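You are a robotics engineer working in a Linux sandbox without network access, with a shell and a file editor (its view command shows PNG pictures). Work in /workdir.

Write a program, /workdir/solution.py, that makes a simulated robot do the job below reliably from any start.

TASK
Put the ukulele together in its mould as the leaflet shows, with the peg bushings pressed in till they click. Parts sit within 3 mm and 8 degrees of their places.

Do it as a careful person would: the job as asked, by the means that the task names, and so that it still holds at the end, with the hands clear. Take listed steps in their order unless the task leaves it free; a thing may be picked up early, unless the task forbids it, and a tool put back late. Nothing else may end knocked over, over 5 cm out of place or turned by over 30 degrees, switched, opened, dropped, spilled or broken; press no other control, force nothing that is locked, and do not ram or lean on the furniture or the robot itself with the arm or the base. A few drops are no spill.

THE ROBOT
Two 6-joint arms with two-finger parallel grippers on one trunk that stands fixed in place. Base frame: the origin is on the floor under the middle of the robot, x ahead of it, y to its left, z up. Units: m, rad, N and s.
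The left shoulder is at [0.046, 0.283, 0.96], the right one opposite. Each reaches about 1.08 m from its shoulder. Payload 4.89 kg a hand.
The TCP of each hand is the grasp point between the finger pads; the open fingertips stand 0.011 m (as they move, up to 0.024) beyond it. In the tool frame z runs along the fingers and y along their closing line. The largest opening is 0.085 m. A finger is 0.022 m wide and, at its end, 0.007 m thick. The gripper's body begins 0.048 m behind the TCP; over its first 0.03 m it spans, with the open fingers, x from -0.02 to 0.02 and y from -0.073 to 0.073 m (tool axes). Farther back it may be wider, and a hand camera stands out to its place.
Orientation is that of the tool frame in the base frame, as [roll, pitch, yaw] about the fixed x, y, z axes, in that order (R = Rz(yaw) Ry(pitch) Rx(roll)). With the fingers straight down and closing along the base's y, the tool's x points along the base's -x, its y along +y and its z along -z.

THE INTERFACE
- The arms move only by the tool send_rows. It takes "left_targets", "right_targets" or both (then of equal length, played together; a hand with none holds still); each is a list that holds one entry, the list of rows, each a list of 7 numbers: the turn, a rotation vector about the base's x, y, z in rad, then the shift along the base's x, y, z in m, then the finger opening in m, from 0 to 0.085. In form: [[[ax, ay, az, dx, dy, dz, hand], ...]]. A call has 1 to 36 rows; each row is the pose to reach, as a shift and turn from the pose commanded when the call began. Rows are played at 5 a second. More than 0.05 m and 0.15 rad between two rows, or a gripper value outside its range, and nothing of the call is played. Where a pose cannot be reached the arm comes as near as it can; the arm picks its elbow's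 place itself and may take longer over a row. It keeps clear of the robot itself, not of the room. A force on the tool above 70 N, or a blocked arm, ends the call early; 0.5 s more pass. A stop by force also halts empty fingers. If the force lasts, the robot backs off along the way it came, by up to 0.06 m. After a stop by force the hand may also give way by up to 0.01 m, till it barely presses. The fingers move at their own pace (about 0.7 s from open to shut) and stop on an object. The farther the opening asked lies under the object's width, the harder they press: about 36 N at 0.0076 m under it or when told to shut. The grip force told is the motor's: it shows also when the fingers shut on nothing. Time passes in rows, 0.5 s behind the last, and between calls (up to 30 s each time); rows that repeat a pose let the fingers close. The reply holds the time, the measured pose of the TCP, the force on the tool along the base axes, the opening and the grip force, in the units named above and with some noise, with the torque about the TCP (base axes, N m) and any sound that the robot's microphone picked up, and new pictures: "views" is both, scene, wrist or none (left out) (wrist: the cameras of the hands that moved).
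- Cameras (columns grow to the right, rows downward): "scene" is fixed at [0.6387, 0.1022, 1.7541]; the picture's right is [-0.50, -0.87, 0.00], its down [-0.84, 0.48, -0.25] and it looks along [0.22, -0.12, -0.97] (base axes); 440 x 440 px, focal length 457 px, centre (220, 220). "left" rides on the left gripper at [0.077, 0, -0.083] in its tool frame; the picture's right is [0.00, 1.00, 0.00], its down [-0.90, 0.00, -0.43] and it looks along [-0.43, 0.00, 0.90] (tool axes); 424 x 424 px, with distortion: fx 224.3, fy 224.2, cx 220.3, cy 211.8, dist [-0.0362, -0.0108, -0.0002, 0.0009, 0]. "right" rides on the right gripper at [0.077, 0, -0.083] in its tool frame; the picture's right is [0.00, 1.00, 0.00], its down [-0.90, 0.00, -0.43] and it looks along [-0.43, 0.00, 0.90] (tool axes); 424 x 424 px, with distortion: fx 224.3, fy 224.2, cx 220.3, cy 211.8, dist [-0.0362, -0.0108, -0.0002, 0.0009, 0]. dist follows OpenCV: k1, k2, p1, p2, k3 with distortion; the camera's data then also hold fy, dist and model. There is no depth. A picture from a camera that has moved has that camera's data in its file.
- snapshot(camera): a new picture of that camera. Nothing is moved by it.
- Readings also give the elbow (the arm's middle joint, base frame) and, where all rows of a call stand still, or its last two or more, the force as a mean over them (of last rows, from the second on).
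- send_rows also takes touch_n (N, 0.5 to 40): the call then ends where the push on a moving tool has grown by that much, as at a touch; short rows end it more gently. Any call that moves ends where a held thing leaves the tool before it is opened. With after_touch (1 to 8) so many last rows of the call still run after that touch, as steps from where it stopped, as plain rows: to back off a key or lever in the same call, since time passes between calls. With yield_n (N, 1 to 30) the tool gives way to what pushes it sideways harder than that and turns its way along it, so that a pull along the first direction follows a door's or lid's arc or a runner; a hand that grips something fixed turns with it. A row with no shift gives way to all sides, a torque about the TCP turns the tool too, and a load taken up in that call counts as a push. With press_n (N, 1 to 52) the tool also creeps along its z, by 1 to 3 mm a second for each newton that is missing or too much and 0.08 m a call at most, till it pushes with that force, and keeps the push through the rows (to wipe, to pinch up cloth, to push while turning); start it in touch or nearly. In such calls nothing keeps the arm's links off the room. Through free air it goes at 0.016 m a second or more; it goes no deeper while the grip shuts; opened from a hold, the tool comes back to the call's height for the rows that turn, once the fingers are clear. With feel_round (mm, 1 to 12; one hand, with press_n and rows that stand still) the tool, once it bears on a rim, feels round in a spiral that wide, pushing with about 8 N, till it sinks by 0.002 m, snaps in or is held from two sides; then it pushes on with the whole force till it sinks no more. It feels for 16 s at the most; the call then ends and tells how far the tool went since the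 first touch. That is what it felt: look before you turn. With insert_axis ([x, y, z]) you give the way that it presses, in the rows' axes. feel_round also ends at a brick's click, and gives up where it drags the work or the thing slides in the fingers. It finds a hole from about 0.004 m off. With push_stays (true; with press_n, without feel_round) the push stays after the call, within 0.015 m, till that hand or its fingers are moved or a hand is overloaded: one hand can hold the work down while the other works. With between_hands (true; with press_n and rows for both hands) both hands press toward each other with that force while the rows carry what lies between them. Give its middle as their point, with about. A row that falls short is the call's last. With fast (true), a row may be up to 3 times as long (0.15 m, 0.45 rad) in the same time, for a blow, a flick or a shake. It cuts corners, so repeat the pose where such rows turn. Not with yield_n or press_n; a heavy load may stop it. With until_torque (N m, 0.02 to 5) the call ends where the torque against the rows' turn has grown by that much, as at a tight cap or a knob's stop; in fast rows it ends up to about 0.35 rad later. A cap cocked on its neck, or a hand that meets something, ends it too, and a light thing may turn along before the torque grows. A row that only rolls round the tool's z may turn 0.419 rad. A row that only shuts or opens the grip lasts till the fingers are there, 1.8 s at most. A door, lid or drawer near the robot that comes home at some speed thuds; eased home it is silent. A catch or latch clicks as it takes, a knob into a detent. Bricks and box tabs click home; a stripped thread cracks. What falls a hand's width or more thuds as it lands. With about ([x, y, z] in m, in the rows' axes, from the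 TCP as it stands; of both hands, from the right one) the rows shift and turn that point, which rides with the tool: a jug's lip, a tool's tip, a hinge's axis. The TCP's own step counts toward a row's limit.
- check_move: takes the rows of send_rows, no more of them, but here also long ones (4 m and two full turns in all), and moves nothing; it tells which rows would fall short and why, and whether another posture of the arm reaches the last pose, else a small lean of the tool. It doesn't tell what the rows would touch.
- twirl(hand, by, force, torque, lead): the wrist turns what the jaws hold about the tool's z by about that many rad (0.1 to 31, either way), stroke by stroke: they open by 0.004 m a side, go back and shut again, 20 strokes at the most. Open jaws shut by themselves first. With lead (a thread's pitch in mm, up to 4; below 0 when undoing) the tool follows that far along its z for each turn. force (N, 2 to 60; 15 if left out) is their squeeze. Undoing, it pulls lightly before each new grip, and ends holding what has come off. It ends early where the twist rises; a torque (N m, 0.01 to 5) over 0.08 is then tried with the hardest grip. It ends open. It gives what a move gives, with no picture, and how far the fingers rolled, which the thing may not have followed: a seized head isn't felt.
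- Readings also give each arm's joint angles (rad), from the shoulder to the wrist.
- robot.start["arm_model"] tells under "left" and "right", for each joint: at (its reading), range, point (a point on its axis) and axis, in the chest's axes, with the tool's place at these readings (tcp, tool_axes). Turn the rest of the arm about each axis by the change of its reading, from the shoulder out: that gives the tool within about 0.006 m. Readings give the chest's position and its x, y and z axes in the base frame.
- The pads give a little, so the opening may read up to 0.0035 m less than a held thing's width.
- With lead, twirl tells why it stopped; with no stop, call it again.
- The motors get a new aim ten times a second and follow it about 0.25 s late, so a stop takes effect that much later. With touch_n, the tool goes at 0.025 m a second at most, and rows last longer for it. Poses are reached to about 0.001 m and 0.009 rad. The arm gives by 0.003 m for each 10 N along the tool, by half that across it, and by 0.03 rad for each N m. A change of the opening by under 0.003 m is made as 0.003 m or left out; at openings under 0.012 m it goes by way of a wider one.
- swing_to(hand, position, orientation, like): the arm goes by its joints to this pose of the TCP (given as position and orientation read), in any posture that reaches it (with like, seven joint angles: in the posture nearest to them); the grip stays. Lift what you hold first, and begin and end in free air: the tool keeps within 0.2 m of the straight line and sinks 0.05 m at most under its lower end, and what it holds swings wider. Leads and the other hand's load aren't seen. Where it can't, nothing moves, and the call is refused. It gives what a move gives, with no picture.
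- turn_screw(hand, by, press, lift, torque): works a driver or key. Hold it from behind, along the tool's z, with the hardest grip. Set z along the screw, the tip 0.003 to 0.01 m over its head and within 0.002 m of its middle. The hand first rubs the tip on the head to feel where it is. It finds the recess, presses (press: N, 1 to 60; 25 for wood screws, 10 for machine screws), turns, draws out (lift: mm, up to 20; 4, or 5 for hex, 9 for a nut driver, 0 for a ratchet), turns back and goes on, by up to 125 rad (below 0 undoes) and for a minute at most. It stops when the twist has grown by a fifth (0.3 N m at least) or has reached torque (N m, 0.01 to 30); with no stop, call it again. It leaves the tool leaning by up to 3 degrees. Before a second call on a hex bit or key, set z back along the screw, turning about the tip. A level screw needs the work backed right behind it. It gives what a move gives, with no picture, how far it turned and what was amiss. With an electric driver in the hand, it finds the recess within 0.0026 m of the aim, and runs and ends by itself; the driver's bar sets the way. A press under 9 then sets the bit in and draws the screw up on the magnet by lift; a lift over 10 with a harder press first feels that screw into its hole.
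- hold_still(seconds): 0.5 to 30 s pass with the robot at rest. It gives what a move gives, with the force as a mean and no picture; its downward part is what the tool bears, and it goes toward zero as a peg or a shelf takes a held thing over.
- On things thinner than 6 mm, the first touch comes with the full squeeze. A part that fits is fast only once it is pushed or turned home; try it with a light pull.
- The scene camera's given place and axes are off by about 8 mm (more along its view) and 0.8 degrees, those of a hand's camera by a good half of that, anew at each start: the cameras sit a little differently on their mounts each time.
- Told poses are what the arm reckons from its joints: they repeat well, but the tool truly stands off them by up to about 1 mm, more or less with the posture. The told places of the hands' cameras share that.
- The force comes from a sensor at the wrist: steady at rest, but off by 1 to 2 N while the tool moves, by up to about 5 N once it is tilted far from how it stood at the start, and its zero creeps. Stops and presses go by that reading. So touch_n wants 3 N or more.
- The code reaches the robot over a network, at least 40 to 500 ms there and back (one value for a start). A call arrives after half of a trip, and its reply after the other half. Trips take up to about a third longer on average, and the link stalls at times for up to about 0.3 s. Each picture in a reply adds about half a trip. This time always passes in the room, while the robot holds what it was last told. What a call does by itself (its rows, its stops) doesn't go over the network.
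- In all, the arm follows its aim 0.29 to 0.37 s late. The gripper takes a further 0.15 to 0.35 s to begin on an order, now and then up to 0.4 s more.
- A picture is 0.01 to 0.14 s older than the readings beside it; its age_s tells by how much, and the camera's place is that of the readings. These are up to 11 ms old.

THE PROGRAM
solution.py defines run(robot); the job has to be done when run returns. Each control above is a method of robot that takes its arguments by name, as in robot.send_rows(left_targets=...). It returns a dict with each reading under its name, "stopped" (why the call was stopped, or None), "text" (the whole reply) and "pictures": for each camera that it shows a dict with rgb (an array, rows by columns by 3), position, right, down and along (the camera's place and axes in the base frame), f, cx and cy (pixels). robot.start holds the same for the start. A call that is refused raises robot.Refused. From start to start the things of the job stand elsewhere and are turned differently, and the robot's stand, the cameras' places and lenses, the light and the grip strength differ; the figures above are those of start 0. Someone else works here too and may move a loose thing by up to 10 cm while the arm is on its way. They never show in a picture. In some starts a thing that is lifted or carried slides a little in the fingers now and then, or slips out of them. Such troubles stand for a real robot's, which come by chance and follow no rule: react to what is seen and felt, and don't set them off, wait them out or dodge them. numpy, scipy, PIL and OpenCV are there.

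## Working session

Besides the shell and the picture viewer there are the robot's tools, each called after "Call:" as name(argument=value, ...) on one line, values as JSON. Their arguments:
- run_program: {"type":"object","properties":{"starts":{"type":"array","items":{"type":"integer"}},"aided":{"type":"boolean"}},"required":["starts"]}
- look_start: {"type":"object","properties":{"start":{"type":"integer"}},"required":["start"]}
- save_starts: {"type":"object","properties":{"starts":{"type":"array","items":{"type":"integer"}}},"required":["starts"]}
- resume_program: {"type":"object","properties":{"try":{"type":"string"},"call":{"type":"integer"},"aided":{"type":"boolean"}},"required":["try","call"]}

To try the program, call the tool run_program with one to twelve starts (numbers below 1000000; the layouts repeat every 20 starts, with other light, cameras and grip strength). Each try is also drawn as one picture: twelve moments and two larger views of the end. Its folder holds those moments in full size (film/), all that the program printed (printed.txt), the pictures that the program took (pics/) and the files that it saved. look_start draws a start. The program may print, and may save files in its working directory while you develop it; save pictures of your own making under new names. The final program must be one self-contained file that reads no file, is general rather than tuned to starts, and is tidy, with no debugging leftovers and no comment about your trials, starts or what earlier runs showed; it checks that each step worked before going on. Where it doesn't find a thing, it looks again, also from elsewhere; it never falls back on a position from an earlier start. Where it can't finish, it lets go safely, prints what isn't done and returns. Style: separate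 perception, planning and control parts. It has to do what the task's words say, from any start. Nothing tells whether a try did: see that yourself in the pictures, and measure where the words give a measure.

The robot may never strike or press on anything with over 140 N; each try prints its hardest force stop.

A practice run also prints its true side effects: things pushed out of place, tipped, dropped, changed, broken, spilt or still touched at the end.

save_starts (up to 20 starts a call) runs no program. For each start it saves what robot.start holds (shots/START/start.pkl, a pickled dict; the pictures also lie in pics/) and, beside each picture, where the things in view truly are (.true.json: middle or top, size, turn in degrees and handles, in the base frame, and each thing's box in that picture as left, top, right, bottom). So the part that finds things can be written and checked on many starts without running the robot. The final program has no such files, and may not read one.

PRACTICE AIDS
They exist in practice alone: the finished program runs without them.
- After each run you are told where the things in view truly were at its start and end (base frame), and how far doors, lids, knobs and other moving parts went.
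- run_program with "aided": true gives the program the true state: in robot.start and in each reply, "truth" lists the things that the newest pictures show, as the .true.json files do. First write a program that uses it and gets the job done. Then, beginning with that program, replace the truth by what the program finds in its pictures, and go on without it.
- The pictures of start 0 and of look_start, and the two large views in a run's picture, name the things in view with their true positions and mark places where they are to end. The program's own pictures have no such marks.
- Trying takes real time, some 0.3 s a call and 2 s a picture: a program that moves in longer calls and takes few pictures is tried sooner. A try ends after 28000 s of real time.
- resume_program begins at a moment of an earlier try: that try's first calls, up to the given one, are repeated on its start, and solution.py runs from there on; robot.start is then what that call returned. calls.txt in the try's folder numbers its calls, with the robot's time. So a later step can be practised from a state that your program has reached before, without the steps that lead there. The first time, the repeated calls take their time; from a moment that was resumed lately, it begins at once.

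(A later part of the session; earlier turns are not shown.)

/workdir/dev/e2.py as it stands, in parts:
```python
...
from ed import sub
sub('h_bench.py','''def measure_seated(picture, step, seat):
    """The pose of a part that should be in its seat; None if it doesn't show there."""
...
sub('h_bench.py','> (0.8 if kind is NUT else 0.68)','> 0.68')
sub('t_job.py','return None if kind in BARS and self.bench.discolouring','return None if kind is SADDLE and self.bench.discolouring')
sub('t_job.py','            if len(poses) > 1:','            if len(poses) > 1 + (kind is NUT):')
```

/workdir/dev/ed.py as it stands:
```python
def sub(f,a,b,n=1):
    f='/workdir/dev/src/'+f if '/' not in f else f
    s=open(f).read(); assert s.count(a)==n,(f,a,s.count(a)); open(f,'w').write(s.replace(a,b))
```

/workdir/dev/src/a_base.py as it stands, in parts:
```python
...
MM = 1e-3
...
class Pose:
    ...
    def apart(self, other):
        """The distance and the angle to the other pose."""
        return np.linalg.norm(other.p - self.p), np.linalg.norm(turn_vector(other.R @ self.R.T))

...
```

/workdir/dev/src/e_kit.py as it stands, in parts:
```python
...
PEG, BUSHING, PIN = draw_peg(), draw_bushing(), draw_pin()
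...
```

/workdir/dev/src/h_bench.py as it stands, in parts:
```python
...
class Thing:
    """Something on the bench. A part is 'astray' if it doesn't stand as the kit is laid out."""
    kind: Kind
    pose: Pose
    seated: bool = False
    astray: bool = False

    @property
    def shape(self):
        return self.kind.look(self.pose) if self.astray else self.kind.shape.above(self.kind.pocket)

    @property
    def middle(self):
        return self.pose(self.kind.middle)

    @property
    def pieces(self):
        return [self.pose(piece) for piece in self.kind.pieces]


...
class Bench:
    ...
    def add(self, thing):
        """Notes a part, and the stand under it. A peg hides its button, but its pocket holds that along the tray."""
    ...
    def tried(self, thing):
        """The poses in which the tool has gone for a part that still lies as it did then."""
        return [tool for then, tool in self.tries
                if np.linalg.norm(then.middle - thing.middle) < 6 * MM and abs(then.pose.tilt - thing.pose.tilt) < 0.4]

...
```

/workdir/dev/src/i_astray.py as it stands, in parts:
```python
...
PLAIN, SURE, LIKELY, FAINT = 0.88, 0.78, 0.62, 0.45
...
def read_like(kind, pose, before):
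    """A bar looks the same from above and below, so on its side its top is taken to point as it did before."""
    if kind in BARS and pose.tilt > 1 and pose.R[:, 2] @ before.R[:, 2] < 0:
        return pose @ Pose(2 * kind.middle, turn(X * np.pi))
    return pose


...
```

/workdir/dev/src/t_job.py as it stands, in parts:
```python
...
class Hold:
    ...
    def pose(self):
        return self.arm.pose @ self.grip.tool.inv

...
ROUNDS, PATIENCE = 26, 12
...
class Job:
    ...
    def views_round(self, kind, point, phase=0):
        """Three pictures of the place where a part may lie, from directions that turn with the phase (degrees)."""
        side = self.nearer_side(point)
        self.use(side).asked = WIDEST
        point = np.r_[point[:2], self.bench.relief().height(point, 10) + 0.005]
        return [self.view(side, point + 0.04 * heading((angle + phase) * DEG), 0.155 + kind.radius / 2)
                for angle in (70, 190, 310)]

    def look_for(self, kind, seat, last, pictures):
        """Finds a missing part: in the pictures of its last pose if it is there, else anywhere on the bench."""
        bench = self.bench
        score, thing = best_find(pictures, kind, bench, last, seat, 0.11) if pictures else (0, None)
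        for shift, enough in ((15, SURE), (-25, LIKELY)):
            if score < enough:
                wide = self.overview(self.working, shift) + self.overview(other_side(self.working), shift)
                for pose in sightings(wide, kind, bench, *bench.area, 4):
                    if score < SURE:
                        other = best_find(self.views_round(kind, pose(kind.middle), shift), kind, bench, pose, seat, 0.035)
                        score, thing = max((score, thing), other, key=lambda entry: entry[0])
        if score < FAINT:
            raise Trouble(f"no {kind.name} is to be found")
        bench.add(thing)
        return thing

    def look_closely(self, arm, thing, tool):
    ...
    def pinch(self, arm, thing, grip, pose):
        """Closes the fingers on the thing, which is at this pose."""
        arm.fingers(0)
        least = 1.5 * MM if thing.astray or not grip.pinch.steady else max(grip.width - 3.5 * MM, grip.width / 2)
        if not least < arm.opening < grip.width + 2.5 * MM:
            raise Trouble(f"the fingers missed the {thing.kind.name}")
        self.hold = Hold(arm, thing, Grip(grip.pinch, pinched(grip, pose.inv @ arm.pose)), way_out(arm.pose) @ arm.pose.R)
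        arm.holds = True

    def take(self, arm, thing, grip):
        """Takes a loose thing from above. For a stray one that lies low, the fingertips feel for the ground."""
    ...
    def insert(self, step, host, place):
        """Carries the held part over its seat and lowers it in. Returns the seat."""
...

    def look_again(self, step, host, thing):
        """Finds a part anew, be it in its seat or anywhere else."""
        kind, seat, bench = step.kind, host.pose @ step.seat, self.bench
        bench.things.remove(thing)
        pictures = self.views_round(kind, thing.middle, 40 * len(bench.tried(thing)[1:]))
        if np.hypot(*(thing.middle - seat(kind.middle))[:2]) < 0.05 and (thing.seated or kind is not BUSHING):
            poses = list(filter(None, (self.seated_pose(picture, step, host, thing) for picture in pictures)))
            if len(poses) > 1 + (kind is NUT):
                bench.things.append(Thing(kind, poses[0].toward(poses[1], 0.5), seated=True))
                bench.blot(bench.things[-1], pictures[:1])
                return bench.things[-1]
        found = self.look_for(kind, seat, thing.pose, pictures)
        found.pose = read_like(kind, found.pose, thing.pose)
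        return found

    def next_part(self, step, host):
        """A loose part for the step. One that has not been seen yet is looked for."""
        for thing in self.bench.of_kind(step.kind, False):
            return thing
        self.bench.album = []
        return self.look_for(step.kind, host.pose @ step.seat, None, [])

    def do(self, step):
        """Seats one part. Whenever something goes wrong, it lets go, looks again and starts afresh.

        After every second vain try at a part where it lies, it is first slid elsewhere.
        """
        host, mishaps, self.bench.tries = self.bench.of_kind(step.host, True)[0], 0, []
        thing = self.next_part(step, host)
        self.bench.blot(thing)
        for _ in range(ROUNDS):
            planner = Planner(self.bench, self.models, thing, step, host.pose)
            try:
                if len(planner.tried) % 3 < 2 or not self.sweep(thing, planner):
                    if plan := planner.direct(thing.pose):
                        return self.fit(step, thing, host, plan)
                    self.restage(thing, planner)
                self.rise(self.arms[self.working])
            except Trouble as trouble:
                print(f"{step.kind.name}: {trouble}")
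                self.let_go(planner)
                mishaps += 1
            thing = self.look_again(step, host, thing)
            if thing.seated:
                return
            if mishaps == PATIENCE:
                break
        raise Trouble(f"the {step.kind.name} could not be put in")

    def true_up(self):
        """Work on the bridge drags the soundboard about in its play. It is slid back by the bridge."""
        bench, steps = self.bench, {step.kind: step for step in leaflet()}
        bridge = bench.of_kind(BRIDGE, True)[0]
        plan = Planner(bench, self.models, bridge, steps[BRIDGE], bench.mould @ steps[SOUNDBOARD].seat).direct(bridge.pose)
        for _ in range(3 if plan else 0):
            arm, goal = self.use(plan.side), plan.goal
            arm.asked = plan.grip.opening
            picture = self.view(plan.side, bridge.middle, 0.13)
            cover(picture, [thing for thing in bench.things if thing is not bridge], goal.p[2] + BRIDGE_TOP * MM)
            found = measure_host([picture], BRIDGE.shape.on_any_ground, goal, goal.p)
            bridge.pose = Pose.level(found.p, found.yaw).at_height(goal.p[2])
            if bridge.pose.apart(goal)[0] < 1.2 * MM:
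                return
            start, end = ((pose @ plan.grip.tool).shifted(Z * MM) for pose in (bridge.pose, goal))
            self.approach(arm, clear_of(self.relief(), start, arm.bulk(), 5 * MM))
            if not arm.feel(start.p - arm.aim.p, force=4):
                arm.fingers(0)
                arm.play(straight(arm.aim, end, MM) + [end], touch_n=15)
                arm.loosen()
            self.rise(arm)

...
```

```bash
cd /workdir/dev; cat > e4.py <<'E'
import sys; sys.path.insert(0,'/workdir/dev')
from ed import sub
sub('h_bench.py','''    """Something on the bench. A part is 'astray' if it doesn't stand as the kit is laid out."""
    kind: Kind
    pose: Pose
    seated: bool = False
    astray: bool = False
''','''    """Something on the bench. A part is 'astray' if it doesn't stand as the kit is laid out.

    If its pose is in doubt, 'lost_at' is the last one that wasn't.
    """
    kind: Kind
    pose: Pose
    seated: bool = False
    astray: bool = False
    lost_at: Pose | None = None
''')
sub('t_job.py','''        """Finds a missing part: in the pictures of its last pose if it is there, else anywhere on the bench."""''',
'''        """Finds a missing part, with a score: in the pictures of its last pose if it is there, else anywhere on the bench."""''')
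sub('t_job.py','''        bench.add(thing)
        return thing
''','''        bench.add(thing)
        return score, thing
''')
sub('t_job.py','''        arm.holds = True

    def take(''','''        arm.holds, thing.lost_at = True, None

    def take(''')
sub('t_job.py','''    def look_again(self, step, host, thing):
        """Finds a part anew, be it in its seat or anywhere else."""
        kind, seat, bench = step.kind, host.pose @ step.seat, self.bench
        bench.things.remove(thing)
        pictures = self.views_round(kind, thing.middle, 40 * len(bench.tried(thing)[1:]))
        if np.hypot(*(thing.middle - seat(kind.middle))[:2]) < 0.05 and (thing.seated or kind is not BUSHING):
''','''    def look_again(self, step, host, thing, count):
        """Finds a part anew, be it in its seat or anywhere else. While in doubt, every other look is where it was lost."""
        kind, seat, bench = step.kind, host.pose @ step.seat, self.bench
        bench.things.remove(thing)
        lost_at = thing.lost_at or thing.pose
        last = lost_at if count % 2 else thing.pose
        pictures = self.views_round(kind, last(kind.middle), 40 * count)
        if np.hypot(*(last(kind.middle) - seat(kind.middle))[:2]) < 0.05 and (thing.seated or kind is not BUSHING):
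''')
sub('t_job.py','''        found = self.look_for(kind, seat, thing.pose, pictures)
        found.pose = read_like(kind, found.pose, thing.pose)
        return found
''','''        score, found = self.look_for(kind, seat, last, pictures)
        found.pose, found.lost_at = read_like(kind, found.pose, last), lost_at if score < SURE else None
        return found
''')
sub('t_job.py','''        return self.look_for(step.kind, host.pose @ step.seat, None, [])
''','''        return self.look_for(step.kind, host.pose @ step.seat, None, [])[1]
''')
sub('t_job.py','''        for _ in range(ROUNDS):
''','''        for count in range(ROUNDS):
''')
sub('t_job.py','''                mishaps += 1
            thing = self.look_again(step, host, thing)
            if thing.seated:
                return
            if mishaps == PATIENCE:
                break
''','''                mishaps += 2 if thing.lost_at else 1
            thing = self.look_again(step, host, thing, count)
            if thing.seated:
                return
            if mishaps >= PATIENCE:
                break
''')
sub('t_job.py','''            if bridge.pose.apart(goal)[0] < 1.2 * MM:''','''            if bridge.pose.apart(goal)[0] < 1.5 * MM:''')
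E
python e4.py; grep -n "#" src/*.py | grep -v "====" | cut -c1-170; awk 'length>125{print FILENAME": "FNR": "length}' src/*.py
```

```text
src/a_base.py:20:# Geometry
src/c_edges.py:4:# Drawings of the gripper and the kit
src/c_edges.py:25:# How the inside of an outline differs from its outside, as weights on log red, green, blue.
src/d_hand.py:3:# The gripper, in its tool frame.
src/e_kit.py:69:# The mould, the body, the soundboard and the neck share their x and y: x runs from the neck
src/e_kit.py:70:# joint toward the tail.
src/f_picture.py:4:# Perception
src/i_astray.py:3:# How well a part that is found anew has to match: plainly, surely, likely and at the least.
src/m_kinematics.py:4:# Planning
src/p_braces.py:3:# The braces lie too far off for a square grip, so they are first brought to the free bench beyond
src/p_braces.py:4:# the mould's head. This is the place there for a brace's near end, in the mould's frame.
src/s_arm.py:4:# Control
src/t_job.py:39:    # ---- getting about
src/t_job.py:87:    # ---- looking
src/t_job.py:198:    # ---- taking a part and setting it down
src/t_job.py:359:    # ---- putting it in
src/t_job.py:547:    # ---- a whole step
src/e_kit.py: 266: 127
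src/o_grips.py: 243: 128
src/o_grips.py: 250: 128
src/o_grips.py: 271: 129
src/o_grips.py: 272: 129
src/o_grips.py: 294: 131
src/o_grips.py: 308: 129
src/o_grips.py: 310: 126
src/o_grips.py: 394: 126
src/p_braces.py: 97: 126
src/t_job.py: 139: 126
src/t_job.py: 250: 131
src/t_job.py: 251: 136
```

```bash
cd /workdir/dev; awk 'length>120{print FILENAME": "FNR": "$0}' src/*.py; python -m pyflakes ../solution.py 2>/dev/null | head
```

```text
src/e_kit.py: 135:                   *both_sides([(13.4, 0), (13.4, -10.56), (0, -7.75)], 2.5, LIGHTER, pitch=2, margin=1.5, facing="none"))
src/e_kit.py: 203:     return Kind("bridge", shape, [body], pinches, rests=(0, 14), grain=1.5, falls=(Y * np.pi / 2, -Y * np.pi / 2, Y * np.pi),
src/e_kit.py: 248:     return Kind("peg bushing", shape, pieces, [Pinch((0, 0, 8.2), None, 12.4, 3.5, 7)], rests=(14, 0), turns=0, grain=1.2,
src/e_kit.py: 257:     return Kind("bridge pin", shape, pieces, [Pinch((0, 0, 25.5), None, 7.8, 5, sight=28)], rests=(4,), pocket=10, turns=0,
src/e_kit.py: 266:     return Kind("tray", shape, [block(0, 0, 341, 68, 0, 14), *[turned((5, 14), (5, 21), x=x, y=y) for x, y in posts]], grain=2)
src/g_search.py: 101:                 for (i, j, _), normal, slope in zip(np.rint(spin(points) / self.grain).astype(int) + pad, normals, slopes):
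src/g_search.py: 138:         pose, fit = max((refit(MOULD.shape, start, pivot_of(HOLLOW, start), [scene], sureness(15, 20, 0, 3), (3, 2, 1.5, 1))
src/h_bench.py: 31:     fit = fit_edges(views, np.r_[MOUNT_PRIOR, sureness(5, 5, 0.03, 1)], (6, 4, 3, 2, 1.5, 1.5), np.r_[twist, np.zeros(6)])
src/h_bench.py: 78:             self.widened[margin_mm] = widen(self.heights, cv2.getStructuringElement(form, (2 * abs(margin_mm) + 1,) * 2))
src/h_bench.py: 314:             other = refit(shape, pose, pivot, pictures, prior, (3, 2, 1.5, 1.5), np.r_[heading(angle) * 2 * MM, 0, 0, 0])
src/i_astray.py: 64:             if is_borne(kind, pose, ground, 0.008 + kind.radius / 4) and not bench.is_cluttered(pose(kind.middle))][:count]
src/i_astray.py: 123:         sunk = 0.025 if np.linalg.norm(thing.middle - seat(kind.middle)) < 0.018 else kind.pocket * MM * (not thing.astray)
src/o_grips.py: 31:         return ((sight - self.pinch.sight) / 20) ** 2 + (self.lean(Pose()) / (30 * DEG)) ** 2 + self.pinch.cost + self.cost
src/o_grips.py: 96:             if not np.any((np.abs(wide[:, 0]) < FINGER_WIDTH / 2 + 0.5 * MM) & (wide[:, 2] < fingertip(width) + 0.5 * MM)):
src/o_grips.py: 139:                 pinch = Pinch(pose.inv(point + across * middle) / MM, across @ pose.R, width / MM, gap=gap, steady=False)
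src/o_grips.py: 202:     """How a part that is slid to this pose comes to lie: flat if it is borne all round, else as it is; None if it can't."""
src/o_grips.py: 214:     """Tool poses by which the shut fingers push a part from behind, or drag it by the middle or the front of its top."""
src/o_grips.py: 232:             start = np.r_[place, near.max() - MM] if drags else np.r_[place - (front + 2 * MM, 0), near.min() + 1.2 * MM]
src/o_grips.py: 243:         self.own, self.own_seated = (Relief(bench.floor, Thing(self.kind, pose).pieces) for pose in (thing.pose, self.seats[0]))
src/o_grips.py: 250:         return usual * (self.kind in BRACES or pose.tilt < 0.6) + [[grip for grip in side_grips(self.kind) if grip.suits(pose)]]
src/o_grips.py: 271:                     and overlap(seat @ grip.tool, (grip.width, grip.slack), self.relief, self.own_seated) <= self.step.early * MM
src/o_grips.py: 272:                     and (self.kind not in BRACES or plan_rocking(self.models[side], self.kind, seat.shifted(X * 3 * MM), grip))):
src/o_grips.py: 294:             firsts = [(cost, grip) for grip in self.grips(pose)[0] if (cost := self.taking(other_side(side), grip, pose)) < np.inf]
src/o_grips.py: 308:         bulk = np.concatenate([part_cloud(self.kind), *(way.tool(points) for way in (fetch, grip) for points in hand_cloud(24))])
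src/o_grips.py: 310:             pose = clear_of(self.relief, Pose(place, turn(Z * yaw) @ np.array([cross(across, up), across, up])), bulk, 7 * MM)
src/o_grips.py: 394:             if pose and pose(kind.middle)[2] > self.thing.middle[2] - 0.02 and not self.bench.is_cluttered(pose(kind.middle)):
src/p_braces.py: 97:     return ([pull, push] if to_go < 0.005 else [pull, drag] if bench.mould.inv(frame.p)[1] > 0.09 else [push, drag]) + [swing]
src/t_job.py: 96:         return [self.view(side, self.bench.mould(np.array([u + shift, v + shift, 25]) * MM), 0.23) for u, v in SURVEY[side]]
src/t_job.py: 139:         """Finds a missing part, with a score: in the pictures of its last pose if it is there, else anywhere on the bench."""
src/t_job.py: 147:                         other = best_find(self.views_round(kind, pose(kind.middle), shift), kind, bench, pose, seat, 0.035)
src/t_job.py: 183:             cover(picture, [other for other in self.bench.things if other not in (host, thing)], point[2] + step.sunk * MM)
src/t_job.py: 206:         self.hold = Hold(arm, thing, Grip(grip.pinch, pinched(grip, pose.inv @ arm.pose)), way_out(arm.pose) @ arm.pose.R)
src/t_job.py: 250:                 stops = [stop for stop in (self.hold.thing.pose, *planner.stops) if planner.setting(arm.side, grip, stop) < np.inf]
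src/t_job.py: 251:                 self.set_down(stops[0] @ grip.tool if stops else arm.aim.shifted(-Z * self.relief().clearance(arm.aim(self.hold.bulk))))
src/t_job.py: 382:         if step.lead and (arm.feel(-Z * step.entry * MM, pace=0.002) or arm.play([tool.shifted(Z * HOVER * MM)], touch_n=6)):
src/t_job.py: 550:         """Finds a part anew, be it in its seat or anywhere else. While in doubt, every other look is where it was lost."""
src/t_job.py: 604:         plan = Planner(bench, self.models, bridge, steps[BRIDGE], bench.mould @ steps[SOUNDBOARD].seat).direct(bridge.pose)
```

```bash
cd /workdir; ls dev dev/src; wc dev/src/*; cat dev/build.sh
```

```text
dev:
b1.py
b10.py
b11.py
b2.py
b3.py
b4.py
b5.py
b6.py
b7.py
b8.py
b9.py
ba.py
build.sh
c1.py
c10.py
c2.py
c3.py
c4.py
c5.py
c6.py
c7.py
c8.py
c9.py
cal0.pkl
cal1.pkl
cal2.pkl
ch1.py
ch2.py
chain.txt
col.py
col2.py
cs.py
d1.out
d1.py
d1a.out
d1b.out
d2.py
d3.py
d4.py
d5.py
d6.py
d7.py
d8.py
e1.py
e2.py
e3.py
e4.py
e5.py
e6.py
e_.py
ed.py
ev.sh
f1.py
f2.py
f3.py
f7.py
fc.py
fc1.out
fd.py
fs.py
g1.pkl
g1.py
g1b.py
g2.pkl
g2.py
k1.py
k2.py
k3.py
k4.py
k5.py
k6.py
kin.py
lp.py
m1.py
mock.py
n1.py
n10.py
n11.py
n2.py
n3.py
n9.py
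old
ov.py
p1.py
paths.py
pg.py
q1.py
q2.py
q3.py
r5.py
rec.py
rp.py
sh.py
show.py
sm.sh
src
st.py
sv.out
sv.py
t1.py
t2.py
t3.py
t4.py
t5.py
tilts.py
tk.py
tl.py
tr.py
tr.sh
u1.py
x1.py
x2.py
x3.py
x4.py
x5.py
xlib.py
z1.py
z2.py
z3.py
z4.py
z5.py
z6.py
z7.py
z8.py

dev/src:
a_base.py
c_edges.py
d_hand.py
e_kit.py
f_picture.py
g_search.py
h_bench.py
i_astray.py
m_kinematics.py
n_relief.py
o_grips.py
p_braces.py
s_arm.py
t_job.py
   111    379   3244 dev/src/a_base.py
   178    915   7330 dev/src/c_edges.py
    56    412   2402 dev/src/d_hand.py
   334   2369  17594 dev/src/e_kit.py
   158    928   7588 dev/src/f_picture.py
   141    937   7656 dev/src/g_search.py
   346   2250  17643 dev/src/h_bench.py
   132    991   7247 dev/src/i_astray.py
   103    639   4911 dev/src/m_kinematics.py
   102    716   5555 dev/src/n_relief.py
   423   3029  22833 dev/src/o_grips.py
   163   1238   8124 dev/src/p_braces.py
   154    835   7814 dev/src/s_arm.py
   640   3280  30355 dev/src/t_job.py
  3041  18918 150296 total
#!/bin/bash
# build.sh [experiment.py] : concatenates src into solution.py; an experiment file replaces run()
cd /workdir/dev; if [ -n "$1" ]; then cat src/*.py rec.py "$@"; else cat src/*.py; fi > ../solution.py; python -m py_compile ../solution.py && rm -rf ../__pycache__; wc -l ../solution.py
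```

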